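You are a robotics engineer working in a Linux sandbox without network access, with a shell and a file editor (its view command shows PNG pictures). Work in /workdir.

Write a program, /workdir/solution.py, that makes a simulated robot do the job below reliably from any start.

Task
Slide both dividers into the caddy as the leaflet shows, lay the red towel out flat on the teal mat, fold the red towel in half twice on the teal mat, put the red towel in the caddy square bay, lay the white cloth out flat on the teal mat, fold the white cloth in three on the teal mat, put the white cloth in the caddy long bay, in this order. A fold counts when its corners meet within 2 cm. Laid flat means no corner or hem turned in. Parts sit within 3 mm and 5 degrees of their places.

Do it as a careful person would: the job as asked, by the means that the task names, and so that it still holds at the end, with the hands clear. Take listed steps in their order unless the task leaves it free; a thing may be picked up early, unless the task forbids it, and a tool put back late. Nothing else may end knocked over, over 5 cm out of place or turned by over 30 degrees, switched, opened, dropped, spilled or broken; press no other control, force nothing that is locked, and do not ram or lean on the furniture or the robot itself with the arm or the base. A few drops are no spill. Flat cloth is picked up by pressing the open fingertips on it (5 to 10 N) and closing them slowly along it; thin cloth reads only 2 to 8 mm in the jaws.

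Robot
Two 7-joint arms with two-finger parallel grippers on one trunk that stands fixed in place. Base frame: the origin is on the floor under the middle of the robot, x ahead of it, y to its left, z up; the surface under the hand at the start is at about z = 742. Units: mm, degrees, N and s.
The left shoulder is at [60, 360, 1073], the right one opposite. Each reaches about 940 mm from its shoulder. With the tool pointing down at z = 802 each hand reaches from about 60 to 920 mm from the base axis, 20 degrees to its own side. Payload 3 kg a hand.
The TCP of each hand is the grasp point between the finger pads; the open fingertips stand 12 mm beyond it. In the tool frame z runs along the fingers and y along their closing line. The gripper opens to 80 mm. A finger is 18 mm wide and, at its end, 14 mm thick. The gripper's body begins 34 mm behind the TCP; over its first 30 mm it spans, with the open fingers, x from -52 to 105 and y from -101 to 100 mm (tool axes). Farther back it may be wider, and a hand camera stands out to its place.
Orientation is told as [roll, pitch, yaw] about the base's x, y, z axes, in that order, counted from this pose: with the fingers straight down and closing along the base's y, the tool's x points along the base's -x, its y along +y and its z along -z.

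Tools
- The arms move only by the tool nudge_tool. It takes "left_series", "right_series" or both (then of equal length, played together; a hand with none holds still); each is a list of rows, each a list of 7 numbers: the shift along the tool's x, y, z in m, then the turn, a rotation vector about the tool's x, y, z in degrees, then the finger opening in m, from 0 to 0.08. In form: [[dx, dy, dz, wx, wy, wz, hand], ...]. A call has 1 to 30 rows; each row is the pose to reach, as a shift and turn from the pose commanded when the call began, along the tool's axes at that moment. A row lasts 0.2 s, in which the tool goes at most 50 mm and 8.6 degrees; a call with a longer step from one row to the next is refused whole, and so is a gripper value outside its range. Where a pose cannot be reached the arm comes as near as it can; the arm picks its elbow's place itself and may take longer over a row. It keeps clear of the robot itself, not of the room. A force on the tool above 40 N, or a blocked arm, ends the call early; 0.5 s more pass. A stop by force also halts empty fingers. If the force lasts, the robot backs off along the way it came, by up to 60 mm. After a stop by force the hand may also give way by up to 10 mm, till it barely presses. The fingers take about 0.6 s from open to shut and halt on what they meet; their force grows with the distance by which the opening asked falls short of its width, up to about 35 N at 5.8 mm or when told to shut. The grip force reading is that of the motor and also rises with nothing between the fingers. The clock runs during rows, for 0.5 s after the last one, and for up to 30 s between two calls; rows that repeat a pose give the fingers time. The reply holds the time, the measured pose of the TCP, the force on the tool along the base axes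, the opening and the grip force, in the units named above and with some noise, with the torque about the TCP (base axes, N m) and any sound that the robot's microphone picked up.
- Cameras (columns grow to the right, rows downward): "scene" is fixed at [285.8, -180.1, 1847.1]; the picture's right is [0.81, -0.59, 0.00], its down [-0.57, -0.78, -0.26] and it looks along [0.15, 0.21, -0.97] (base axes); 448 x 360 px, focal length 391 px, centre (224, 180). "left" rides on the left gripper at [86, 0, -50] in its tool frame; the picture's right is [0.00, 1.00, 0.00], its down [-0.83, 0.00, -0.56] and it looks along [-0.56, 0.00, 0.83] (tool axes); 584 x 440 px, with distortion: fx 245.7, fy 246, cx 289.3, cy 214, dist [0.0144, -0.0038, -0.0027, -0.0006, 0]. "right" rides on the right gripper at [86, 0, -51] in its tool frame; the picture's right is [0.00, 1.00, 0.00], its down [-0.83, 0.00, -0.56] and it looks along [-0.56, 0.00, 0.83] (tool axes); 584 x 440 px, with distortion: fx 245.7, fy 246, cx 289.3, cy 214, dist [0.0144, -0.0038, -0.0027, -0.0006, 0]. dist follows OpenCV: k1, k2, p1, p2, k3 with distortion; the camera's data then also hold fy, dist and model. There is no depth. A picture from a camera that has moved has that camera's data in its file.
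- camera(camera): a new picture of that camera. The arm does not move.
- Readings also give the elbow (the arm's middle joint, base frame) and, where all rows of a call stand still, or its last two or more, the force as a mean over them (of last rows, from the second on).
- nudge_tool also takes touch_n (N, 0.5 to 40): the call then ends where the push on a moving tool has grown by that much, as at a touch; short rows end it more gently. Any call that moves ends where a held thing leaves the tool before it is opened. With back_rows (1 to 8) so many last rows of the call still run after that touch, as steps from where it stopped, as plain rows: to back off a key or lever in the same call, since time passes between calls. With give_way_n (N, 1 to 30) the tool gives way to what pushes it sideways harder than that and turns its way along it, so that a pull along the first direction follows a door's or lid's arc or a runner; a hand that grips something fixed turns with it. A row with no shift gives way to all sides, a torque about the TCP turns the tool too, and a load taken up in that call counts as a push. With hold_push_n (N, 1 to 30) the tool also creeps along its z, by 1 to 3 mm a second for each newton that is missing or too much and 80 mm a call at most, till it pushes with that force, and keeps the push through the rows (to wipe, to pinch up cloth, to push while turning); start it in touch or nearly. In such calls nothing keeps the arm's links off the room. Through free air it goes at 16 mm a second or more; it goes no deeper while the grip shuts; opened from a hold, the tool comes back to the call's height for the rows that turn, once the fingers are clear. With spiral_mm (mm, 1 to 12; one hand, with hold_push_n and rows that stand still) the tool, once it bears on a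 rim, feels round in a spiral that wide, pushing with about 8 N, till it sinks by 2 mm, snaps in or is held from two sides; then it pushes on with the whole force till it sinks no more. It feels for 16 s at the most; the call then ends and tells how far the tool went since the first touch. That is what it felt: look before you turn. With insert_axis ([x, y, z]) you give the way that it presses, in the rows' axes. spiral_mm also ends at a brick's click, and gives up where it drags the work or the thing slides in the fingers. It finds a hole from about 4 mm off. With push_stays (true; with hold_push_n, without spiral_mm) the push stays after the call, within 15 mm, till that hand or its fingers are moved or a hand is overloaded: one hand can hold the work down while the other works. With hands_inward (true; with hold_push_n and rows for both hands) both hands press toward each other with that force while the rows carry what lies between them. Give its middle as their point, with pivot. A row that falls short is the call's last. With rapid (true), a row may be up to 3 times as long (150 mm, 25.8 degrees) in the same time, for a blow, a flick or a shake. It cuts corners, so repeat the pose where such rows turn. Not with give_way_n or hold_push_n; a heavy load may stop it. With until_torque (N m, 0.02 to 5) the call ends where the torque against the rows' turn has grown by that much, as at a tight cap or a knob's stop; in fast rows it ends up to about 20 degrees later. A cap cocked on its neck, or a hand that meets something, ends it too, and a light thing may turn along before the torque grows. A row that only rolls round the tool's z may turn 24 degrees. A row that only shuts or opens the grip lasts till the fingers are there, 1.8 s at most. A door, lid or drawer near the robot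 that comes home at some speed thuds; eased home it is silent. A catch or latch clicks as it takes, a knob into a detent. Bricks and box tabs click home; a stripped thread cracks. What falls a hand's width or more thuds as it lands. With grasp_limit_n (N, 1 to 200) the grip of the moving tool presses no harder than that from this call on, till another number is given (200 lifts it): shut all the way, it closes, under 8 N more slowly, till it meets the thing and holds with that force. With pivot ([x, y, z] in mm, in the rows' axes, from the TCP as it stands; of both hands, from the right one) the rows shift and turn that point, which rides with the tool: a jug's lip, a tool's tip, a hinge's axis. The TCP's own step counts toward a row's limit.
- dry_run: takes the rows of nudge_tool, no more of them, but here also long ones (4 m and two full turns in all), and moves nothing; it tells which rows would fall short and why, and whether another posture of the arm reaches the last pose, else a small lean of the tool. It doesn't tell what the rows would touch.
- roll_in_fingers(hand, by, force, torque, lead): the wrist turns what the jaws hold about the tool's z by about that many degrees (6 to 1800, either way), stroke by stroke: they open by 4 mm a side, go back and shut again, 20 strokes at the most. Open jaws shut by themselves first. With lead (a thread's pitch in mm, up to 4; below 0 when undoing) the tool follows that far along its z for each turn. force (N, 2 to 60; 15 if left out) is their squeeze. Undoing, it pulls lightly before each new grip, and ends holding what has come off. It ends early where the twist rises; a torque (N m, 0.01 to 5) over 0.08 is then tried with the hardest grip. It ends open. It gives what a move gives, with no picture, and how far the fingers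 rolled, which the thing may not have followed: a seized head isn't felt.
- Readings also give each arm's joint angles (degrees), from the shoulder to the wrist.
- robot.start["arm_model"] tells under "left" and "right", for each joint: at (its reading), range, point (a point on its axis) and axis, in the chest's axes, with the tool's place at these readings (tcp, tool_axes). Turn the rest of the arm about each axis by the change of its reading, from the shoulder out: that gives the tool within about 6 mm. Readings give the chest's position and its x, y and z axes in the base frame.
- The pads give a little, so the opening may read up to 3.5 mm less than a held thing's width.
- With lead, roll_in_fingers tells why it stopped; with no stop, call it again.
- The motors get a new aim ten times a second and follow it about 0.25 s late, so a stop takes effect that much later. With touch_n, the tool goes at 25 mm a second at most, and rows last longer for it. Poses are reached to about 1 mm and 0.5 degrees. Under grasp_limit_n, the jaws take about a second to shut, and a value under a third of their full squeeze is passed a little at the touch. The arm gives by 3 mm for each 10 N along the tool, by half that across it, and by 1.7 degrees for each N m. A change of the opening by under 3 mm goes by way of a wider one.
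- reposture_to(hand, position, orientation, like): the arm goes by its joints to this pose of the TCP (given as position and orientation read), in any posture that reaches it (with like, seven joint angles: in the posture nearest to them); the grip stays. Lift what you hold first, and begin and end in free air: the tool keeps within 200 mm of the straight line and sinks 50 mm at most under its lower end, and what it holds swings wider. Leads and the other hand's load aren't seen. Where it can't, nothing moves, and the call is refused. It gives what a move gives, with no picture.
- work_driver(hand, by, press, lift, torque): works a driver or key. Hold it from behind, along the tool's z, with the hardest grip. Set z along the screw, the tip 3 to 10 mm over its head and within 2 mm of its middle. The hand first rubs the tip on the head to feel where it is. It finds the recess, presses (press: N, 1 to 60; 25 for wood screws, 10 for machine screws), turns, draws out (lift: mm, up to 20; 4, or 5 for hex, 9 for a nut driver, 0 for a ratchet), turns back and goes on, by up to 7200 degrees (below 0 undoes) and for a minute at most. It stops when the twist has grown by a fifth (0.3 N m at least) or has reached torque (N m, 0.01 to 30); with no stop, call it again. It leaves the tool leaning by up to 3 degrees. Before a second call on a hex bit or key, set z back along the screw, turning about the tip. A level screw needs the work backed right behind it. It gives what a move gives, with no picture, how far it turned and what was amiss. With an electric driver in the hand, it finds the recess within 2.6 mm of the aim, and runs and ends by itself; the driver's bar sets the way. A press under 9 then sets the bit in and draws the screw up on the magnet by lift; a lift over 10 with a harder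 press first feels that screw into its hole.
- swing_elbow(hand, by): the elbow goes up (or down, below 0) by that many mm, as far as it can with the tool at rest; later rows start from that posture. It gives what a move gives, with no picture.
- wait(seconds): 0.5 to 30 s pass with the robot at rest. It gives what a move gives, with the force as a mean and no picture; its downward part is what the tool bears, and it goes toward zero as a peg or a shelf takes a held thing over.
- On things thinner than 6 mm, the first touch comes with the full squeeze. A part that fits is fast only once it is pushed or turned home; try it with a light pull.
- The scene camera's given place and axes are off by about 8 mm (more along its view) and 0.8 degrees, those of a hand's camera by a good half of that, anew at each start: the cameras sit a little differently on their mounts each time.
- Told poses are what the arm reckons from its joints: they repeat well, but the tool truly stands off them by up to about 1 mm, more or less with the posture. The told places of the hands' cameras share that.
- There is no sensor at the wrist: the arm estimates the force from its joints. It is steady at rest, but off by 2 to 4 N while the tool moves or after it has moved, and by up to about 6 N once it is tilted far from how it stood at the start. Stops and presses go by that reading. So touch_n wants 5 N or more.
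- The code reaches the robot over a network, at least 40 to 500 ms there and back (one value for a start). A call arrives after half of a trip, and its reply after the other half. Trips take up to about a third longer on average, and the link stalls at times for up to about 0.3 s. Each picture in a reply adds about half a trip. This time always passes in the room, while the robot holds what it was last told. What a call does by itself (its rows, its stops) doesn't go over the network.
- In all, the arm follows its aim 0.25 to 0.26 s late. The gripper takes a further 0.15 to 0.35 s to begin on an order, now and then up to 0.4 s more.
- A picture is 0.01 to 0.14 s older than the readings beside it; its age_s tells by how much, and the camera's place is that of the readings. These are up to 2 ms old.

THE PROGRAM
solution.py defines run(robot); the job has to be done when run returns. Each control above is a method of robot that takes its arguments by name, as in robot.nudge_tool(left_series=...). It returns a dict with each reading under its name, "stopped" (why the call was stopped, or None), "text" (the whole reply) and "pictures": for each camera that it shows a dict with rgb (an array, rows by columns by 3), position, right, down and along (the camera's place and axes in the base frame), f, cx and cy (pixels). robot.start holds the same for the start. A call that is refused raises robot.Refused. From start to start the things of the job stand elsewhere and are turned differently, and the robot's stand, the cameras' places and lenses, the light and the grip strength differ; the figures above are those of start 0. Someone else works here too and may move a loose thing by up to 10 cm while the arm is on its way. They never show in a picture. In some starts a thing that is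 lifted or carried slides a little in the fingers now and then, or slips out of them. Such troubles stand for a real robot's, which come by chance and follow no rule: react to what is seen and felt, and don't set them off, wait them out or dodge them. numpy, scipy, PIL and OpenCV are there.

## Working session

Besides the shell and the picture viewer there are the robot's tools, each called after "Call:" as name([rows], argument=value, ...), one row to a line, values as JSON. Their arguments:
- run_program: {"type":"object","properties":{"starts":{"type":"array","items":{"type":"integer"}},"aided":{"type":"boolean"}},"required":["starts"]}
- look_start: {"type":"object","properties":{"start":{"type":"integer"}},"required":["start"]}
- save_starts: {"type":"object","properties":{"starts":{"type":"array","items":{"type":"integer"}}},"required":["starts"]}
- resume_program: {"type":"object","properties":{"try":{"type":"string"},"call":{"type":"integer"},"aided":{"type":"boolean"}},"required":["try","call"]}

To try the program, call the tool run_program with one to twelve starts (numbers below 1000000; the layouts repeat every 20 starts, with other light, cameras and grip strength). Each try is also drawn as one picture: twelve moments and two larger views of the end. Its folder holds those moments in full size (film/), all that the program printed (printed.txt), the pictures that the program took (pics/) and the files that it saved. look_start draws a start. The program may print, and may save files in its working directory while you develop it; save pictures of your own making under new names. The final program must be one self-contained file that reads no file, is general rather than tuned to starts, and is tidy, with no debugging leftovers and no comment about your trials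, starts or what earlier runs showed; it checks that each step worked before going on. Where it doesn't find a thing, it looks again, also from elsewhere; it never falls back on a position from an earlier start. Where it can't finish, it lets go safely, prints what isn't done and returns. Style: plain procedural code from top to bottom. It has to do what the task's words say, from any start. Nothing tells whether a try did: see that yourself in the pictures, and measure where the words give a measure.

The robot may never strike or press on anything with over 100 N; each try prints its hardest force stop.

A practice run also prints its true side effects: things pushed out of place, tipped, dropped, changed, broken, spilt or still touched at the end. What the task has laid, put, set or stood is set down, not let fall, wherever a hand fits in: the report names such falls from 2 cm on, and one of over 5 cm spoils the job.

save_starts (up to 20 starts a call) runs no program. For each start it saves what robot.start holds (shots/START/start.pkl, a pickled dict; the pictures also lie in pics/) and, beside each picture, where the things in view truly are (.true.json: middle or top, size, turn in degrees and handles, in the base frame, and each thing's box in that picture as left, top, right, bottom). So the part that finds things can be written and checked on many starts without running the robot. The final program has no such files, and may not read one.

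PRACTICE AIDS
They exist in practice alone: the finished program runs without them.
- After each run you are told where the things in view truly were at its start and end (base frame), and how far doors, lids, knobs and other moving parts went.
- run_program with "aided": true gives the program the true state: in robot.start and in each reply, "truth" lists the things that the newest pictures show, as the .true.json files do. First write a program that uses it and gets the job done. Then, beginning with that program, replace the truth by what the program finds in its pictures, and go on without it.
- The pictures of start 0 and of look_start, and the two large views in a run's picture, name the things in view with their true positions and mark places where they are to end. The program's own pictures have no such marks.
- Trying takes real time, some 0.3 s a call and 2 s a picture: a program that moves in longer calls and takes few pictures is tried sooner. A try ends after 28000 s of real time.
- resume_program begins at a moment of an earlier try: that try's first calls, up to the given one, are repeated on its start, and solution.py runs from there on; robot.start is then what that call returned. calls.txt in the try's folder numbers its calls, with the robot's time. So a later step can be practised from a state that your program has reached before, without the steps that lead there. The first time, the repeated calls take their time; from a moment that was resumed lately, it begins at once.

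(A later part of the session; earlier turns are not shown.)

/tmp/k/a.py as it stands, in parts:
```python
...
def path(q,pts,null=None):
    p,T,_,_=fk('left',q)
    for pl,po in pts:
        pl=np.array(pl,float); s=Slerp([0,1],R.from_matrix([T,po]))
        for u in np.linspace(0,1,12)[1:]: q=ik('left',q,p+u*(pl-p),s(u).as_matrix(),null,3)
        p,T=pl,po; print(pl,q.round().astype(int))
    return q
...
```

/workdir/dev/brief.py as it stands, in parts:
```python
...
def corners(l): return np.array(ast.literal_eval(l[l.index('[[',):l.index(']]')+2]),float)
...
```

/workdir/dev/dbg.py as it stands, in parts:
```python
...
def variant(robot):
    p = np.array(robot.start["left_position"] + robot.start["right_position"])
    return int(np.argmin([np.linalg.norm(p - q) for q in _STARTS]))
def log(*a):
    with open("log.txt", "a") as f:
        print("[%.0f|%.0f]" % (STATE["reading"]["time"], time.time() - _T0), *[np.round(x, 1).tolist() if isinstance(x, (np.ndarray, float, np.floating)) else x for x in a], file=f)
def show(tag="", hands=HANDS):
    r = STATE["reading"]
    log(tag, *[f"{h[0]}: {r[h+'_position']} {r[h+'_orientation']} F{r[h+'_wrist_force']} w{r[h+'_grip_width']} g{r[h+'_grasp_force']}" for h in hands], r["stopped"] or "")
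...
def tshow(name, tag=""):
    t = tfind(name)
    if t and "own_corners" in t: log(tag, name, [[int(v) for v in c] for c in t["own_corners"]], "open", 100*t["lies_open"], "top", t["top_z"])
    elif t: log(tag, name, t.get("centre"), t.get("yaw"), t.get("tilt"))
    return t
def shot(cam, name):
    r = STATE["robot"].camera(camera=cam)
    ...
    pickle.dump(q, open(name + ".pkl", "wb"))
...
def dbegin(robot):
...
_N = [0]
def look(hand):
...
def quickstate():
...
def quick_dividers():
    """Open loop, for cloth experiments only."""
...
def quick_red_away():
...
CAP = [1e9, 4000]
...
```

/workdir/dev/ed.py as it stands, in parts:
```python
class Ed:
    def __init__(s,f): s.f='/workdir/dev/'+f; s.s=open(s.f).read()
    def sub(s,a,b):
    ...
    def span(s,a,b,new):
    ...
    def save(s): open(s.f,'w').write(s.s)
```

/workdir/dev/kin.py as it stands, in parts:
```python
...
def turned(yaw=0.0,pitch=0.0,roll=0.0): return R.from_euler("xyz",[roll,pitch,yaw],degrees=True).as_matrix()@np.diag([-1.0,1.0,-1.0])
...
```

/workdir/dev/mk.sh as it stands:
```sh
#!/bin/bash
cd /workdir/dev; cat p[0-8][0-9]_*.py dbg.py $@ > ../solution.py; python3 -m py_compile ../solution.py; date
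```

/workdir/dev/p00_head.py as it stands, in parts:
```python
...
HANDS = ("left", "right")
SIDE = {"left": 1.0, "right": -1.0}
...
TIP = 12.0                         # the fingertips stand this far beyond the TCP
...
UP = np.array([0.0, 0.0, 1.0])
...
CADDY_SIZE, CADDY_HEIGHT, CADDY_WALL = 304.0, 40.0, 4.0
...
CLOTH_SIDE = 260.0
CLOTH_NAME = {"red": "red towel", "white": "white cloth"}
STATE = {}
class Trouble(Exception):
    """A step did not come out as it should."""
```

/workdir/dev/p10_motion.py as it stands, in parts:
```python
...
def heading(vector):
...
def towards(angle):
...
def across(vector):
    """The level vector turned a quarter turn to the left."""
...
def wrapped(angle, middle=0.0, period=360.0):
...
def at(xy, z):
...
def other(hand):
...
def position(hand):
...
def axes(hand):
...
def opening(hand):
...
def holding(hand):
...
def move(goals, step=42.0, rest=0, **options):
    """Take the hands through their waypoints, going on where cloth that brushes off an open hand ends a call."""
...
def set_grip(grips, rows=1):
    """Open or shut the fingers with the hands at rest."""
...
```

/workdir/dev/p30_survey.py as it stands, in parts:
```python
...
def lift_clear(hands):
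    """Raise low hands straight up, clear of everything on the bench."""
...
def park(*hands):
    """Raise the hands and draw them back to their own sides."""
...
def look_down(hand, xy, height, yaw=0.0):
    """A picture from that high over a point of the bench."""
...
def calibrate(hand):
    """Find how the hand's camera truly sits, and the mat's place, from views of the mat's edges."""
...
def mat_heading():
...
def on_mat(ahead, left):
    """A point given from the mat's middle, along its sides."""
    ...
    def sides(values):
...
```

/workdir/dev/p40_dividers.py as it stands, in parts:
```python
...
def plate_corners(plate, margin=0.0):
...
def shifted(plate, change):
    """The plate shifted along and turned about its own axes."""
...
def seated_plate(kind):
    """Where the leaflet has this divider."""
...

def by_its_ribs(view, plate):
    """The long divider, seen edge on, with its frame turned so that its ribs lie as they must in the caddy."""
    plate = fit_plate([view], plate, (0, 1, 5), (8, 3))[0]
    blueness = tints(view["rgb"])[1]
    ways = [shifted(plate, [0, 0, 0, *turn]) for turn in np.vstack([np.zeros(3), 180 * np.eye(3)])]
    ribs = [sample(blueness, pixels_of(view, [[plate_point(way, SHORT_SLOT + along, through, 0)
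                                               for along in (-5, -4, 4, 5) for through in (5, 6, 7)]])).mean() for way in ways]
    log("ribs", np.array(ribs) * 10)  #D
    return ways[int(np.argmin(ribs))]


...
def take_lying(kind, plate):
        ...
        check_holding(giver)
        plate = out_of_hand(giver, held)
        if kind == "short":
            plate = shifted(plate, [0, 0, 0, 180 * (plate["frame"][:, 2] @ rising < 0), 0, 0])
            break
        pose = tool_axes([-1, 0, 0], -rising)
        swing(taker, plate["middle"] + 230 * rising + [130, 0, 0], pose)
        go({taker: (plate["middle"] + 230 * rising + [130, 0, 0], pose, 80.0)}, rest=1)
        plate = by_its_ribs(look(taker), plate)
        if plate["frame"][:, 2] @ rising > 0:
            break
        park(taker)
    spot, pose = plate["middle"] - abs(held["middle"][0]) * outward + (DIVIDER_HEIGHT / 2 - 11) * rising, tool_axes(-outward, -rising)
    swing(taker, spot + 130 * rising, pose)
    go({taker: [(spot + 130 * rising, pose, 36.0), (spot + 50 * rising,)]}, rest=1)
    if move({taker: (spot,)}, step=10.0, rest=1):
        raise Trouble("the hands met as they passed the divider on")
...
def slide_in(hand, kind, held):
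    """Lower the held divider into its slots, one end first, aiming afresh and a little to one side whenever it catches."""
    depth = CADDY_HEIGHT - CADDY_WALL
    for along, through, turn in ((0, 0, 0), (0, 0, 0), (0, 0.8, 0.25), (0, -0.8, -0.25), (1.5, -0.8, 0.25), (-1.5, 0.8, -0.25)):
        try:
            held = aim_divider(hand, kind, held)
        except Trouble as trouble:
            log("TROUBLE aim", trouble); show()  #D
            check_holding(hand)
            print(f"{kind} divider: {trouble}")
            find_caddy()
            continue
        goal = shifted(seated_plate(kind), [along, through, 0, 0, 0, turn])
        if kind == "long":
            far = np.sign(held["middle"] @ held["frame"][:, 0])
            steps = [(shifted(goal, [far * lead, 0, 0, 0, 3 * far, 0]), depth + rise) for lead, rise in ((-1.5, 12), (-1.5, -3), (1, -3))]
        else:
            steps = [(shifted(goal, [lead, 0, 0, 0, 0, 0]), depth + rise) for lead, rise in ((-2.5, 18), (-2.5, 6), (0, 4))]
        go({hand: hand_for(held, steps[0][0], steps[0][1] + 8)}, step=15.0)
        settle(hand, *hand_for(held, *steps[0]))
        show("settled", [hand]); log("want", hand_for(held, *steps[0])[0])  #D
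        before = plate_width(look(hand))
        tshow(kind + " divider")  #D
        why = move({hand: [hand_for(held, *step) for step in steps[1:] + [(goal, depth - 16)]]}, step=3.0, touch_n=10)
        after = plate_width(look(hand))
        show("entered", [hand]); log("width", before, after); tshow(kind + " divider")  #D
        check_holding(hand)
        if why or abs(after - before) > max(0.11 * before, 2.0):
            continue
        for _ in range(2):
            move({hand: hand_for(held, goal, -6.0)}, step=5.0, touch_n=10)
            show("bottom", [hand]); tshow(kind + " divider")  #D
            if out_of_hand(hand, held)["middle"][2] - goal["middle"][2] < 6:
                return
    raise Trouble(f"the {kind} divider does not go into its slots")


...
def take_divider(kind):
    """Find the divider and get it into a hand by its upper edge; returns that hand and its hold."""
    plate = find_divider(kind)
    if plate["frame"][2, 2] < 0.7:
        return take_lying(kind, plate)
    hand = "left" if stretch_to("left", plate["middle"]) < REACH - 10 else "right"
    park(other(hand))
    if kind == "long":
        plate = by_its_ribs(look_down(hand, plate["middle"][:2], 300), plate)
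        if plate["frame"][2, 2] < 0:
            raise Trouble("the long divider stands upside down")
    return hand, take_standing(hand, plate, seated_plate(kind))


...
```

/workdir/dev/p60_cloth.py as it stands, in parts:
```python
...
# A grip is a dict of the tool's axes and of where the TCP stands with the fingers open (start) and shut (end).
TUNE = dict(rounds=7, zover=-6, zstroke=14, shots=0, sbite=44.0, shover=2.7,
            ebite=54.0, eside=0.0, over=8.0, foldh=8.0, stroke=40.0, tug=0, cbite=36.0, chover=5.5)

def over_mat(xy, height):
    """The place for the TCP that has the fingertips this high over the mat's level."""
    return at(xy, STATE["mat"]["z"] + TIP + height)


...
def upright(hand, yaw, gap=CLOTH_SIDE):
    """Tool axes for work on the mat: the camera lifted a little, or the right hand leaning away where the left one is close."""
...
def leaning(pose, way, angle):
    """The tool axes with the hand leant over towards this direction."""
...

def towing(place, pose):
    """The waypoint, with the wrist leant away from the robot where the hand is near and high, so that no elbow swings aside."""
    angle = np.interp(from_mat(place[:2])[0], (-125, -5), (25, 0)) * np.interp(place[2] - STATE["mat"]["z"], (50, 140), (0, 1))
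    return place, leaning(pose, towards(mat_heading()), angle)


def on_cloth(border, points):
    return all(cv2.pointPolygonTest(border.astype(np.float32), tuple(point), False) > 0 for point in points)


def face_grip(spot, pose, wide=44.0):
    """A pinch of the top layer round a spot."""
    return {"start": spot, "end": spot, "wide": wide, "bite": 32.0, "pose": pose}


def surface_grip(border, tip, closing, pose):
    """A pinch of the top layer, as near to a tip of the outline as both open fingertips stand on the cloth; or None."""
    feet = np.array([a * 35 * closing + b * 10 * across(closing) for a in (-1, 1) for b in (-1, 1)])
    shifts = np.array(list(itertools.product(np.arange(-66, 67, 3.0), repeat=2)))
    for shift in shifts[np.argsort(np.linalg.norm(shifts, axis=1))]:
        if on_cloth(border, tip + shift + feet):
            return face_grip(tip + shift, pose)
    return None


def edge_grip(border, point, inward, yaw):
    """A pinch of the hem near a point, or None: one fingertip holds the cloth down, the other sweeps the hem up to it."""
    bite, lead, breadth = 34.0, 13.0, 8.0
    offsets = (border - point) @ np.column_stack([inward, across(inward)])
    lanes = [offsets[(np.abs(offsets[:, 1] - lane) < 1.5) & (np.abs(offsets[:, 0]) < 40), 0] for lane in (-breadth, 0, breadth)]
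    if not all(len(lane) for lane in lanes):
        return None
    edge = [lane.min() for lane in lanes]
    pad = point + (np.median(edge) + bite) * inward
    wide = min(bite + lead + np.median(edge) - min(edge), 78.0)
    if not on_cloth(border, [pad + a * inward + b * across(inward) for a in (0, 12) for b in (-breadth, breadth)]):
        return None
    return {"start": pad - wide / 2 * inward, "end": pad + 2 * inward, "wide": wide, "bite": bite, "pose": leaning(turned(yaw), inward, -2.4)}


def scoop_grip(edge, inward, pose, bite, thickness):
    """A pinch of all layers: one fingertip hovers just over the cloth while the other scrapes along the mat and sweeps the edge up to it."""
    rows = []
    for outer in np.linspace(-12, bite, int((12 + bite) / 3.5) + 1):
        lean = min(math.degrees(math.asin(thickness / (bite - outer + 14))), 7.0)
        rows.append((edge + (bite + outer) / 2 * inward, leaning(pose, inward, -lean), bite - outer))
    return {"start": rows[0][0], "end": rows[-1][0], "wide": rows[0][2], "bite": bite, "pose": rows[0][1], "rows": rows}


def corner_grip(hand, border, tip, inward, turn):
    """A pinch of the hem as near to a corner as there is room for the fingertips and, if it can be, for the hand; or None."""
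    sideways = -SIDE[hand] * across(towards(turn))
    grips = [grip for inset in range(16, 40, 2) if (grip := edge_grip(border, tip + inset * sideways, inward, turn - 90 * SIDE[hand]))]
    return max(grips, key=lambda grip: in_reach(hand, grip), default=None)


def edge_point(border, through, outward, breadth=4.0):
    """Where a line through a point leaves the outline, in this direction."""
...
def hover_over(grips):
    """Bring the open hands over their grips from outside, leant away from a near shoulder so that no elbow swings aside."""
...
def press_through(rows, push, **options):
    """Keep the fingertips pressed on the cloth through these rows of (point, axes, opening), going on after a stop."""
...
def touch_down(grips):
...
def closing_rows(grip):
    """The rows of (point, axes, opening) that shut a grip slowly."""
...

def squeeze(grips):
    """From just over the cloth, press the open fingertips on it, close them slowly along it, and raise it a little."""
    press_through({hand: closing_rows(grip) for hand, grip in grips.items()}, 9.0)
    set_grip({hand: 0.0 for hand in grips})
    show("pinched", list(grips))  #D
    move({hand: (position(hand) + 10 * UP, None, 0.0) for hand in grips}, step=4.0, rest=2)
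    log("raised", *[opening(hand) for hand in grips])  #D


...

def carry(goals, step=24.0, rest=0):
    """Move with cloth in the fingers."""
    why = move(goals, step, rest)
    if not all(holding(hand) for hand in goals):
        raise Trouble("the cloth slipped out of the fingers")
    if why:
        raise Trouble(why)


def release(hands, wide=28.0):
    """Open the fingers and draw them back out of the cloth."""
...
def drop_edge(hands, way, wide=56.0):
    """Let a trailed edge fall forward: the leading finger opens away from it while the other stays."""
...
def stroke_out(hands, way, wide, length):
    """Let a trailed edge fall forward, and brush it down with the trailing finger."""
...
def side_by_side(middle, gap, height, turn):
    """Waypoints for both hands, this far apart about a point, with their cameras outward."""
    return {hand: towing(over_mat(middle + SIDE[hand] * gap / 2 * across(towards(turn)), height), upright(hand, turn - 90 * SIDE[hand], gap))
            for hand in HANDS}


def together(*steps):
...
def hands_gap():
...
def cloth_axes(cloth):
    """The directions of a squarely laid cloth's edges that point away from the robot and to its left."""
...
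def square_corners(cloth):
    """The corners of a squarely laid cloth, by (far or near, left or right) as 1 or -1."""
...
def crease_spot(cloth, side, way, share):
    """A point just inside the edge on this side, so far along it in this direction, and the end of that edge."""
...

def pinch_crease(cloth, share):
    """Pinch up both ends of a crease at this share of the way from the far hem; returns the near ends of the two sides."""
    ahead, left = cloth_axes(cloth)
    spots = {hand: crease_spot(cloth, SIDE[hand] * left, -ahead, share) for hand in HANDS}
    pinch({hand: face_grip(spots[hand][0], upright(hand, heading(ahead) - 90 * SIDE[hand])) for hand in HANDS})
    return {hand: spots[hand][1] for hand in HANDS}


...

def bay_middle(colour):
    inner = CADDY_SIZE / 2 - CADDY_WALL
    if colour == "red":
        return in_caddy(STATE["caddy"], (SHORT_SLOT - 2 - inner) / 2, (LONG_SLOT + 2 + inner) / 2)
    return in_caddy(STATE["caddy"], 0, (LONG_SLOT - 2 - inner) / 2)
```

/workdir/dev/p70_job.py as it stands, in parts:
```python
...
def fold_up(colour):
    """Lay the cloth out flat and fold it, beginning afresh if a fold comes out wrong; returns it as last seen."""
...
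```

View /workdir/v/a.png

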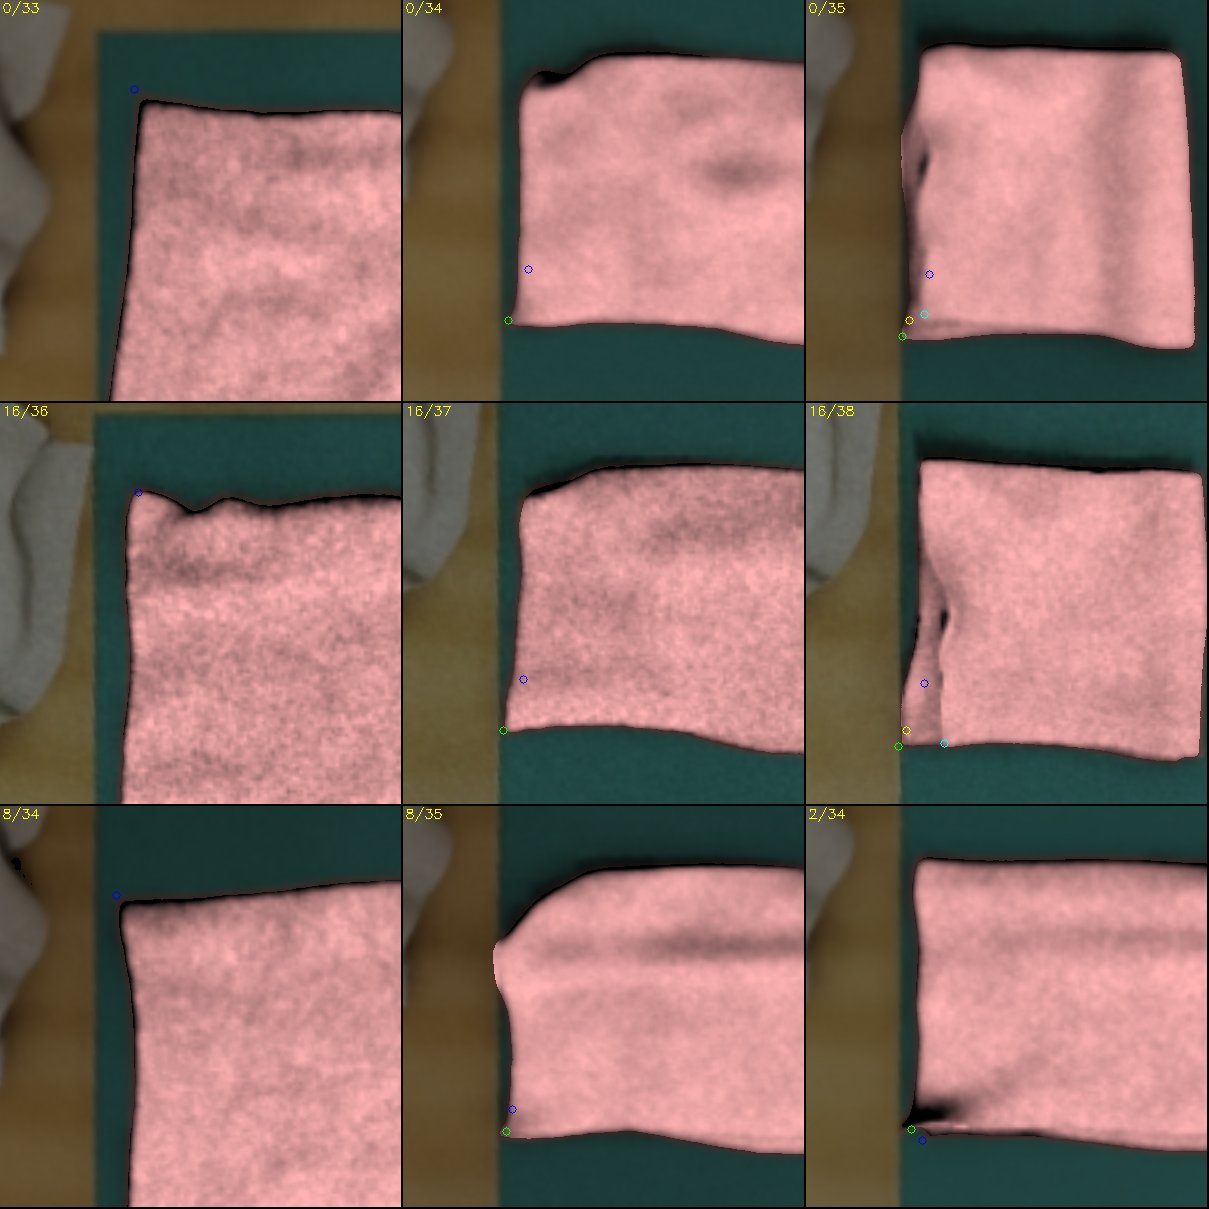

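```bash
cd /workdir/dev; cp p60_cloth.py old_p60_p.txt
cat ed.py; python3 - <<'E'
import sys; sys.path.insert(0,'/workdir/dev')
from ed import Ed
e=Ed('p60_cloth.py')
e.span('TUNE = dict(','def over_mat','''TUNE = dict(rounds=7, zstroke=14, ends=1, sbite=28.0, sthick=2.0, rwide=44.0, wwide=44.0, hbite=50.0, hside=0.0, hthick=3.8, sinset=30.0)


''')
e.span('def towing(','def on_cloth','')
e.span('def face_grip(','def surface_grip','''def face_grip(spot, pose, wide=44.0, most=80.0):
    """A pinch of the top layer round a spot."""
    return {"start": spot, "end": spot, "wide": wide, "bite": 32.0, "pose": pose, "most": most}


''')
e.sub('''    return {"start": pad - wide / 2 * inward, "end": pad + 2 * inward, "wide": wide, "bite": bite, "pose": leaning(turned(yaw), inward, -2.4)}''',
'''    return {"start": pad - wide / 2 * inward, "end": pad + 2 * inward, "wide": wide, "bite": bite,
            "pose": leaning(turned(yaw), inward, -2.4), "most": 80.0}''')
e.span('def scoop_grip(','def corner_grip','''def scoop_grip(edge, inward, pose, bites, thickness, most=80.0):
    """A pinch of all layers: one fingertip rests on the cloth while the other scrapes along the mat and sweeps the edge up to it.

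    bites says how far in the first one rests, at the first try and at the next ones.
    """
    bite, rows = bites[0], []
    for outer in np.linspace(-12, bite, int((12 + bite) / 3.5) + 1):
        lean = min(math.degrees(math.asin(thickness / (bite - outer + 14))), 7.0)
        rows.append((edge + (bite + outer) / 2 * inward, leaning(pose, inward, -lean), bite - outer))
    return {"start": rows[0][0], "end": rows[-1][0], "wide": rows[0][2], "bite": bite, "pose": rows[0][1], "most": most,
            "rows": rows, "next": scoop_grip(edge, inward, pose, bites[1:], thickness, most) if bites[1:] else None}


''')
e.span('def squeeze(','def carry','''def squeeze(grips, choosy):
    """Press the open fingertips on the cloth, close them slowly along it, and raise them a little.

    A choosy hand whose jaws are wedged apart by a ruck spreads the cloth out again.
    """
    press_through({hand: closing_rows(grip) for hand, grip in grips.items()}, 9.0)
    set_grip({hand: 0.0 for hand in grips})
    show("pinched", list(grips)); log("wide", [grip["wide"] for grip in grips.values()])  #D
    wedged = {hand: closing_rows(grip)[-3::-1] for hand, grip in grips.items() if choosy and opening(hand) > grip["most"]}
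    if wedged:
        log("WEDGED", list(wedged))  #D
        press_through({hand: rows + rows[-1:] * 2 for hand, rows in wedged.items()}, 7.0)
    move({hand: (position(hand) + 10 * UP,) for hand in grips}, step=4.0, rest=2)
    log("raised", *[opening(hand) for hand in grips])  #D


def pinch(grips):
    """Take hold of the cloth by these grips; a hand that has not got it tries again, a little differently."""
    hover_over(grips)
    empty = grips
    for choosy in (True, True, False, False):
        touch_down(empty)
        squeeze(empty, choosy)
        empty = {hand: grip.get("next") or dict(grip, wide=grip["wide"] if "rows" in grip else min(grip["wide"] + 6, 78.0))
                 for hand, grip in empty.items() if not holding(hand)}
        if not empty:
            return
        move({hand: (over_mat(grip["start"], 24), grip["pose"], grip["wide"]) for hand, grip in empty.items()}, step=10.0, rest=3)
    release(grips)
    raise Trouble("the fingers did not catch the cloth")


''')
e.sub('''    return {hand: towing(over_mat(middle + SIDE[hand] * gap / 2 * across(towards(turn)), height), upright(hand, turn - 90 * SIDE[hand], gap))''',
'''    return {hand: (over_mat(middle + SIDE[hand] * gap / 2 * across(towards(turn)), height), upright(hand, turn - 90 * SIDE[hand], gap))''')
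e.span('def pinch_crease(','def bay_middle','''def pinch_crease(cloth, share, wide):
    """Pinch up both ends of a crease at this share of the way from the far hem; returns the near ends of the two sides."""
    ahead, left = cloth_axes(cloth)
    spots = {hand: crease_spot(cloth, SIDE[hand] * left, -ahead, share) for hand in HANDS}
    pinch({hand: face_grip(spots[hand][0], upright(hand, heading(ahead) - 90 * SIDE[hand]), wide, 6.0) for hand in HANDS})
    return {hand: spots[hand][1] for hand in HANDS}


def fold_in_half(cloth):
    """Lift the cloth by a crease across its middle until the halves hang from it, and trail them onto the mat, crease far."""
    pinch_crease(cloth, 0.5, TUNE["rwide"])
    turn, way, place = heading(cloth_axes(cloth)[0]), towards(mat_heading()), on_mat(17, 12)
    middle, gap, end = (position("left") + position("right"))[:2] / 2, hands_gap() + 2, place + (CLOTH_SIDE / 4 + 11 - TUNE["rwide"] / 2) * way
    carry(together(side_by_side(middle, gap, 80, turn), side_by_side(middle - 30 * way, gap, 140, turn),
                   side_by_side(end - 200 * way, gap, 140, mat_heading())), step=18.0, rest=1)
    carry(together(*[side_by_side(end - back * way, gap, height, mat_heading()) for back, height in ((195, 130), (55, 18), (30, 10), (0, 7))]),
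          step=18.0, rest=1)
    release(HANDS)
    return place


def peek(tag, hands=("left",)):  #D
    [shot(h, "t_%04d_%s%s" % (STATE["reading"]["time"], h[0], tag)) for h in hands]; tshow(STATE["cloth"], "hang")  #D


def fold_again(cloth):
    """Take the right end of the doubled cloth, lay it over towards the left end, and brush its hem out."""
    ahead, left = cloth_axes(cloth)
    near, far = (edge_point(cloth["border"], cloth["middle"] - 16 * ahead, way, 12.0) for way in (-left, left))
    bite, pose = 56.0, turned(heading(ahead))
    park("right")
    pinch({"left": scoop_grip(near, left, pose, [bite], 2.3)})
    held, end = near + bite * left, far + (2 - bite) * left
    carry({"left": [(over_mat(held + share * (end - held), height), pose)
                    for share, height in ((0.08, 30), (0.3, 54), (0.55, 56), (0.8, 36), (0.96, 14), (1, 8))]}, step=16.0, rest=1)
    drop_edge(["left"], left, 48.0)
    spot, pose = position("left")[:2], leaning(pose, left, -8)
    press_through({"left": [(spot + tug * left, pose, 48.0) for tug in (0, 0, 0, 2, 4, 6, 8, 10, 10)]}, 4.0)
    move({"left": [(over_mat(spot + along * left, 12),) for along in (12, 40)]}, step=8.0)
    lift_clear(["left"])
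    return cloth["middle"] + CLOTH_SIDE / 4 * left


def fold_in_three(cloth):
    """Pinch a crease a third of the way in from the far hem and draw it over to the near hem."""
    ahead, ends = cloth_axes(cloth)[0], pinch_crease(cloth, 0.345, TUNE["wwide"])
    carry({hand: [(over_mat(ends[hand] + (TUNE["wwide"] - 13 + back) * ahead, height),) for back, height in ((115, 30), (70, 42), (25, 24), (0, 8))]
           for hand in HANDS}, step=16.0, rest=1)
    stroke_out(HANDS, -ahead, 36.0, 20.0)
    return cloth["middle"] - CLOTH_SIDE / 4 * ahead


def stow_square(cloth):
    """Take the folded towel by its near hems, which keeps its corners together, and trail it over the rim into the square bay."""
    ahead, left = cloth_axes(cloth)
    turn = wrapped(STATE["caddy"]["angle"], 0, 90)
    way, bite = towards(turn), TUNE["hbite"]
    edge = edge_point(cloth["border"], cloth["middle"] + TUNE["hside"] * left, -ahead, 12.0)
    grip = scoop_grip(edge, ahead, turned(heading(ahead) - 90), [bite, bite - 6, bite + 5], TUNE["hthick"], 9.5)
    park("right")
    pinch({"left": grip})
    hanging = np.linalg.norm(edge_point(cloth["border"], grip["end"], ahead) - grip["end"])
    bay, end = bay_middle("red") + TUNE["hside"] * across(way), (hanging - bite) / 2 - 4
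    carry({"left": [(over_mat(grip["end"] + 0.25 * hanging * ahead, 0.6 * hanging), turned(heading(ahead) - 90)),
                    (over_mat(grip["end"] + 0.6 * hanging * ahead, hanging + 85),),
                    (over_mat(bay - 116 * way, hanging + 85), turned(turn - 90))]}, step=18.0, rest=2)
    peek("1")  #D
    steps = [(-116, hanging + 28), (-76, hanging + 14), (-54, hanging - 8), (end - 8, 26), (end, 15)]
    carry({"left": [(over_mat(bay + along * way, height),) for along, height in steps]}, step=12.0, rest=1)
    peek("2")  #D
    stroke_out(["left"], way, 36.0, 24.0)


def strip_poses(middle, gap, height, turn, share):
    """Waypoints for the hands at the two ends of the strip; by this share they lean apart, to pass one behind the other."""
    points = {}
    for hand, lean in (("left", 14), ("right", -12)):
        outward = SIDE[hand] * across(towards(turn))
        pose = leaning(turned(turn - 90 - 90 * SIDE[hand]), outward, 8) if TUNE["ends"] else turned(turn - 90 * SIDE[hand])
        pose = leaning(pose, towards(turn), share * lean)
        points[hand] = (at(middle + gap / 2 * outward, STATE["mat"]["z"] + height) - TIP * pose[:, 2], pose)
    return points


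def lift_strip(cloth):
    """Take the folded cloth by both ends and lift it clear; returns the fingertips' gap and how far it hangs."""
    (ahead, left), corners, bite = cloth_axes(cloth), square_corners(cloth), TUNE["sbite"]
    if TUNE["ends"]:
        spots = {hand: edge_point(cloth["border"], cloth["middle"] + 100 * SIDE[hand] * left, ahead) - TUNE["sinset"] * ahead for hand in HANDS}
        grips = {hand: scoop_grip(edge_point(cloth["border"], spots[hand], SIDE[hand] * left, 9.0), -SIDE[hand] * left,
                                  turned(heading(ahead) - 90 - 90 * SIDE[hand]), [bite, bite - 5, bite], TUNE["sthick"], 8.0) for hand in HANDS}
    else:
        edges = {hand: edge_point(cloth["border"], corners[1, SIDE[hand]] - 25 * SIDE[hand] * left, ahead, 9.0) for hand in HANDS}
        grips = {hand: scoop_grip(edges[hand], -ahead, turned(heading(ahead) - 90 * SIDE[hand]), [bite, bite + 6, bite - 5], TUNE["sthick"], 8.0) for hand in HANDS}
    pinch(grips)
    tips = {hand: (position(hand) + TIP * axes(hand)[:, 2])[:2] for hand in HANDS}
    held, gap = (tips["left"] + tips["right"]) / 2, np.linalg.norm(tips["left"] - tips["right"]) + 3 * TUNE["ends"]
    hanging = np.linalg.norm(edge_point(cloth["border"], held, -ahead) - held)
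    carry(together(strip_poses(held - 0.1 * hanging * ahead, gap, 0.6 * hanging, heading(ahead), 0.0),
                   strip_poses(held + 30 * ahead, gap, hanging + CADDY_HEIGHT + 35, heading(ahead), 0.0)), step=16.0)
    log("strip", gap, hanging); peek("1", HANDS)  #D
    return gap, hanging


def stow_strip(cloth):
    """Take the folded cloth by both ends and set it into the long bay, with the right elbow out of the left arm's way."""
    gap, hanging = lift_strip(cloth)
    turn = wrapped(STATE["caddy"]["angle"], 0, 180) + 90
    left, bay, high = towards(turn), bay_middle("white"), hanging + CADDY_HEIGHT + 40
    halfway = strip_poses(STATE["caddy"]["middle"] + 65 * left - 20 * towards(turn - 90), gap, high, turn - 55, 0.4)
    carry(halfway, step=18.0)
    STATE["reading"] = STATE["robot"].swing_elbow(hand="right", by=-60)
    nearly = strip_poses(bay + 50 * left, gap, high, turn - 30, 0.6)
    if TUNE["ends"]:
        end = (hanging - TUNE["sinset"]) / 2
        carry(together(nearly, strip_poses(bay, gap, high, turn - 10, 0.8), strip_poses(bay - 24 * left, gap, high, turn, 1.0)), step=18.0, rest=2)
        carry(together(*[strip_poses(bay + along * left, gap, height, turn, share)
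                         for along, height, share in ((-24, hanging + 6, 1.0), (end + 4, 22, 0.7), (end, 16, 0.6))]), step=10.0, rest=1)
        show("stow"); peek("2", HANDS)  #D
        set_grip({hand: 26.0 for hand in HANDS}, 2)
    else:
        end = (TUNE["sbite"] - hanging) / 2
        carry(together(nearly, strip_poses(bay + 80 * left, gap, high, turn - 10, 0.8), strip_poses(bay + 80 * left, gap, hanging + 40, turn, 0.8)), step=18.0, rest=2)
        carry(together(*[strip_poses(bay + along * left, gap, height, turn, share)
                         for along, height, share in ((46, hanging + 30, 0.8), (34, hanging + 2, 0.8), (end, 24, 0.9))]), step=10.0, rest=1)
        show("stow"); peek("2", HANDS)  #D
        drop_edge(HANDS, -left, 36.0)
    move({hand: (position(hand) + 80 * UP,) for hand in HANDS}, step=16.0)
    move({"left": [nearly["left"], halfway["left"]]})


''')
e.save()
e=Ed('p40_dividers.py')
e.sub('''def by_its_ribs(view, plate):
    """The long divider, seen edge on, with its frame turned so that its ribs lie as they must in the caddy."""''','''def by_its_ribs(view, plate, turn_axes):
    """The long divider, seen edge on, with its frame turned over about one of these axes if its ribs ask for that."""''')
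e.sub('np.vstack([np.zeros(3), 180 * np.eye(3)])','np.vstack([np.zeros(3), 180 * np.eye(3)[turn_axes]])')
e.sub('by_its_ribs(look(taker), plate)','by_its_ribs(look(taker), plate, [0, 1, 2])')
e.sub('''plate["middle"][:2], 300), plate)
        if plate["frame"][2, 2] < 0:
            raise Trouble("the long divider stands upside down")
''','''plate["middle"][:2], 300), plate, [2])
''')
e.sub('''    depth = CADDY_HEIGHT - CADDY_WALL
    for along''','''    depth, doubted, watchful = CADDY_HEIGHT - CADDY_WALL, None, True
    for along''')
e.sub('''        goal = shifted(seated_plate(kind), [along, through, 0, 0, 0, turn])
''','''        if doubted is not None and np.abs(plate_corners(held) - plate_corners(doubted)).max() < 2.5:
            watchful = False
        goal = shifted(seated_plate(kind), [along, through, 0, 0, 0, turn])
''')
e.sub('''        if why or abs(after - before) > max(0.11 * before, 2.0):
            continue
''','''        doubted = held if watchful and not why and abs(after - before) > max(0.11 * before, 2.0) else None
        if why or doubted:
            continue
''')
e.save()
E
cat e29.py; cat e32.py
```

```text
class Ed:
    def __init__(s,f): s.f='/workdir/dev/'+f; s.s=open(s.f).read()
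    def sub(s,a,b):
        assert s.s.count(a)==1,(s.s.count(a),a); s.s=s.s.replace(a,b)
    def span(s,a,b,new):
        assert s.s.count(a)==1,(s.s.count(a),a); i=s.s.index(a); j=s.s.index(b,i) if b else len(s.s); s.s=s.s[:i]+new+s.s[j:]
    def save(s): open(s.f,'w').write(s.s)
def run(robot):
    dbegin(robot); v=variant(robot)
    k=[0,2,3,5,6,9,10,11,4,12,14,16].index(v)
    quickstate()
    if k<8:
        col='red'
        var=[dict(mode='one',leans=(0,0),rims=(5,0),tip=0,steady=0),dict(mode='one',leans=(0,0),rims=(5,4),tip=-25,steady=1),
             dict(mode='one',leans=(0,0),rims=(5,0),tip=25,steady=1),dict(mode='one',leans=(0,0),rims=(5,10),tip=0,steady=1),
             dict(mode='two',leans=(0,-13),rims=(5,3),slide=10,steady=1),dict(mode='two',leans=(0,-13),rims=(5,3),slide=14,steady=0),
             dict(mode='two',leans=(-8,-8),rims=(5,3),slide=14,steady=1),dict(mode='two',leans=(3,-14),rims=(4,6),slide=12,steady=1)][k]
        TUNE.update(prefer=1.0,rounds=5,good=0.925)
    else:
        col='white'
        var=dict(zover=[-8,-3][k%2],steady=(k//2)%2,bite=(34,28,[44,48][k%2],30))
        TUNE.update(prefer=0.0,rounds=4,good=0.925)
        try: quick_dividers()
        except Trouble as t: log('DIV',t); set_grip({'left':40.0})
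        quick_red_away()
    park('right'); feel_mat('left'); calibrate('left')
    TUNE.update(var); log('VAR',col,var)
    try:
        (do_red if col=='red' else do_white)()
        if TUNE['mode']=='two' or col=='white':
            park('left'); look_down('right',bay_middle(col),300); log('CLOTH',_N[0],'END',bay_middle(col)); tshow(CLOTH_NAME[col])
    except Trouble as t:
        print('FAILED',t); log('FAILED',t); show()
def run(robot):
    dbegin(robot); v=variant(robot)
    k=[0,2,3,5,6,9,10,11,4,12,14,16].index(v)
    quickstate()
    var=[dict(way2='hang'),dict(way2='hang',depth=14.0,skew=35.0),dict(way2='hang',lgrip='wide'),dict(way2='hang',depth=22.0,skew=38.0,dig=4.0),
         dict(way2='hang',lgrip='wide',lbite=24.0),dict(way2='hang',depth=14.0,rgrip='face'),
         dict(way2='over',depth=16.0),dict(way2='over',lgrip='wide'),dict(way2='one',shake=1),dict(way2='over',depth=14.0,skew=35.0,shake=1,foldh=14),
         dict(way2='over',lgrip='wide',shake=1,cbite=32.0),dict(way2='one',lbite=24.0,foldh=30,shake=1,cbite=22.0)][k]
    TUNE.update(prefer=1.0,rounds=4,good=0.925); STATE['cloth']='red towel'
    park('right'); calibrate('left')
    log('VAR','red',var)
    try:
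        cloth=flatten('red',np.array([450.0,310.0]))
        for _ in range(2):
            try: near=fold_in_half(cloth); break
            except Trouble as t: log('TROUBLE',t); let_go(); cloth=see_cloth('red',cloth['middle']); dcloth('red',cloth)
        cloth=see_cloth('red',near); dcloth('red',cloth,'F1')
        TUNE.update(var,shots=1)
        cloth=see_cloth('red',(fold_single if var['way2']=='one' else fold_again)(cloth)); dcloth('red',cloth,'F2')
        if var['way2']!='hang':
            cloth=see_cloth('red',straighten(cloth)); dcloth('red',cloth,'END')
    except Trouble as t:
        print('FAILED',t); log('FAILED',t); show()
```

```bash
cd /workdir/dev; python3 - <<'E'
import sys; sys.path.insert(0,'/workdir/dev')
from ed import Ed
e=Ed('p60_cloth.py')
e.sub("(bite - outer + 14))), 7.0)","(bite - outer + 14))), 2.6 * thickness)")
e.save()
E
cat > e36.py <<'E'
def run(robot):
    import traceback
    dbegin(robot); v=variant(robot)
    k=[0,1,2,3,4,5,6,8,9,10,13,16].index(v)
    quickstate(); CAP[0]=430; CAP[1]=1350
    if k<6:
        col='red'
        var=[dict(hbite=50.,hside=0.,hthick=3.8,rwide=44.),dict(hbite=50.,hside=20.,hthick=3.8,rwide=64.),dict(hbite=40.,hside=10.,hthick=3.8,rwide=39.),
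             dict(hbite=40.,hside=0.,hthick=4.4,rwide=64.),dict(hbite=56.,hside=10.,hthick=3.2,rwide=44.),dict(hbite=32.,hside=20.,hthick=3.5,rwide=39.)][k]
    else:
        col='white'
        var=[dict(ends=1,sbite=28.,sthick=2.0,wwide=44.),dict(ends=0,sbite=40.,sthick=1.8,wwide=52.),dict(ends=1,sbite=27.,sthick=1.6,wwide=62.,sinset=40.),
             dict(ends=0,sbite=34.,sthick=2.1,wwide=62.),dict(ends=1,sbite=29.,sthick=2.3,wwide=52.,sinset=35.),dict(ends=0,sbite=46.,sthick=2.1,wwide=44.)][k-6]
    try:
        try: quick_dividers()
        except Trouble as t: log('DIV',t); set_grip({'left':40.0})
        if col=='white': quick_red_away()
        park('right'); calibrate('left')
        TUNE.update(var,rounds=5); log('VAR',col,var); STATE['cloth']=CLOTH_NAME[col]
        cloth=fold_up(col)
        (stow_square if col=='red' else stow_strip)(cloth)
        park('left'); look_down('right',bay_middle(col),340); log('CLOTH',_N[0],'END',bay_middle(col)); tshow(CLOTH_NAME[col]); tshow('caddy')
    except Exception as t:
        print('FAILED',t); log('FAILED',traceback.format_exc()[-500:] if not isinstance(t,(Trouble,TimeoutError)) else t); show()
E
./mk.sh e36.py; python3 undefined.py
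```

```text
TUNE missing set() unused {'zstroke'}
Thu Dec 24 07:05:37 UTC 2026
```

```bash
cd /workdir/dev; cat e36.py; wc -l p*.py; python3 undefined.py
```

```text
def run(robot):
    import traceback
    dbegin(robot); v=variant(robot)
    k=[0,1,2,3,4,5,6,8,9,10,13,16].index(v)
    quickstate(); CAP[0]=430; CAP[1]=1350
    if k<6:
        col='red'
        var=[dict(hbite=50.,hside=0.,hthick=3.8,rwide=44.),dict(hbite=50.,hside=20.,hthick=3.8,rwide=64.),dict(hbite=40.,hside=10.,hthick=3.8,rwide=39.),
             dict(hbite=40.,hside=0.,hthick=4.4,rwide=64.),dict(hbite=56.,hside=10.,hthick=3.2,rwide=44.),dict(hbite=32.,hside=20.,hthick=3.5,rwide=39.)][k]
    else:
        col='white'
        var=[dict(ends=1,sbite=28.,sthick=2.0,wwide=44.),dict(ends=0,sbite=40.,sthick=1.8,wwide=52.),dict(ends=1,sbite=27.,sthick=1.6,wwide=62.,sinset=40.),
             dict(ends=0,sbite=34.,sthick=2.1,wwide=62.),dict(ends=1,sbite=29.,sthick=2.3,wwide=52.,sinset=35.),dict(ends=0,sbite=46.,sthick=2.1,wwide=44.)][k-6]
    try:
        try: quick_dividers()
        except Trouble as t: log('DIV',t); set_grip({'left':40.0})
        if col=='white': quick_red_away()
        park('right'); calibrate('left')
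        TUNE.update(var,rounds=5); log('VAR',col,var); STATE['cloth']=CLOTH_NAME[col]
        cloth=fold_up(col)
        (stow_square if col=='red' else stow_strip)(cloth)
        park('left'); look_down('right',bay_middle(col),340); log('CLOTH',_N[0],'END',bay_middle(col)); tshow(CLOTH_NAME[col]); tshow('caddy')
    except Exception as t:
        print('FAILED',t); log('FAILED',traceback.format_exc()[-500:] if not isinstance(t,(Trouble,TimeoutError)) else t); show()
   39 p00_head.py
  204 p10_motion.py
  158 p20_vision.py
  232 p30_survey.py
  440 p40_dividers.py
   99 p50_cloth_seeing.py
  576 p60_cloth.py
   55 p70_job.py
 1803 total
TUNE missing set() unused {'zstroke'}
```

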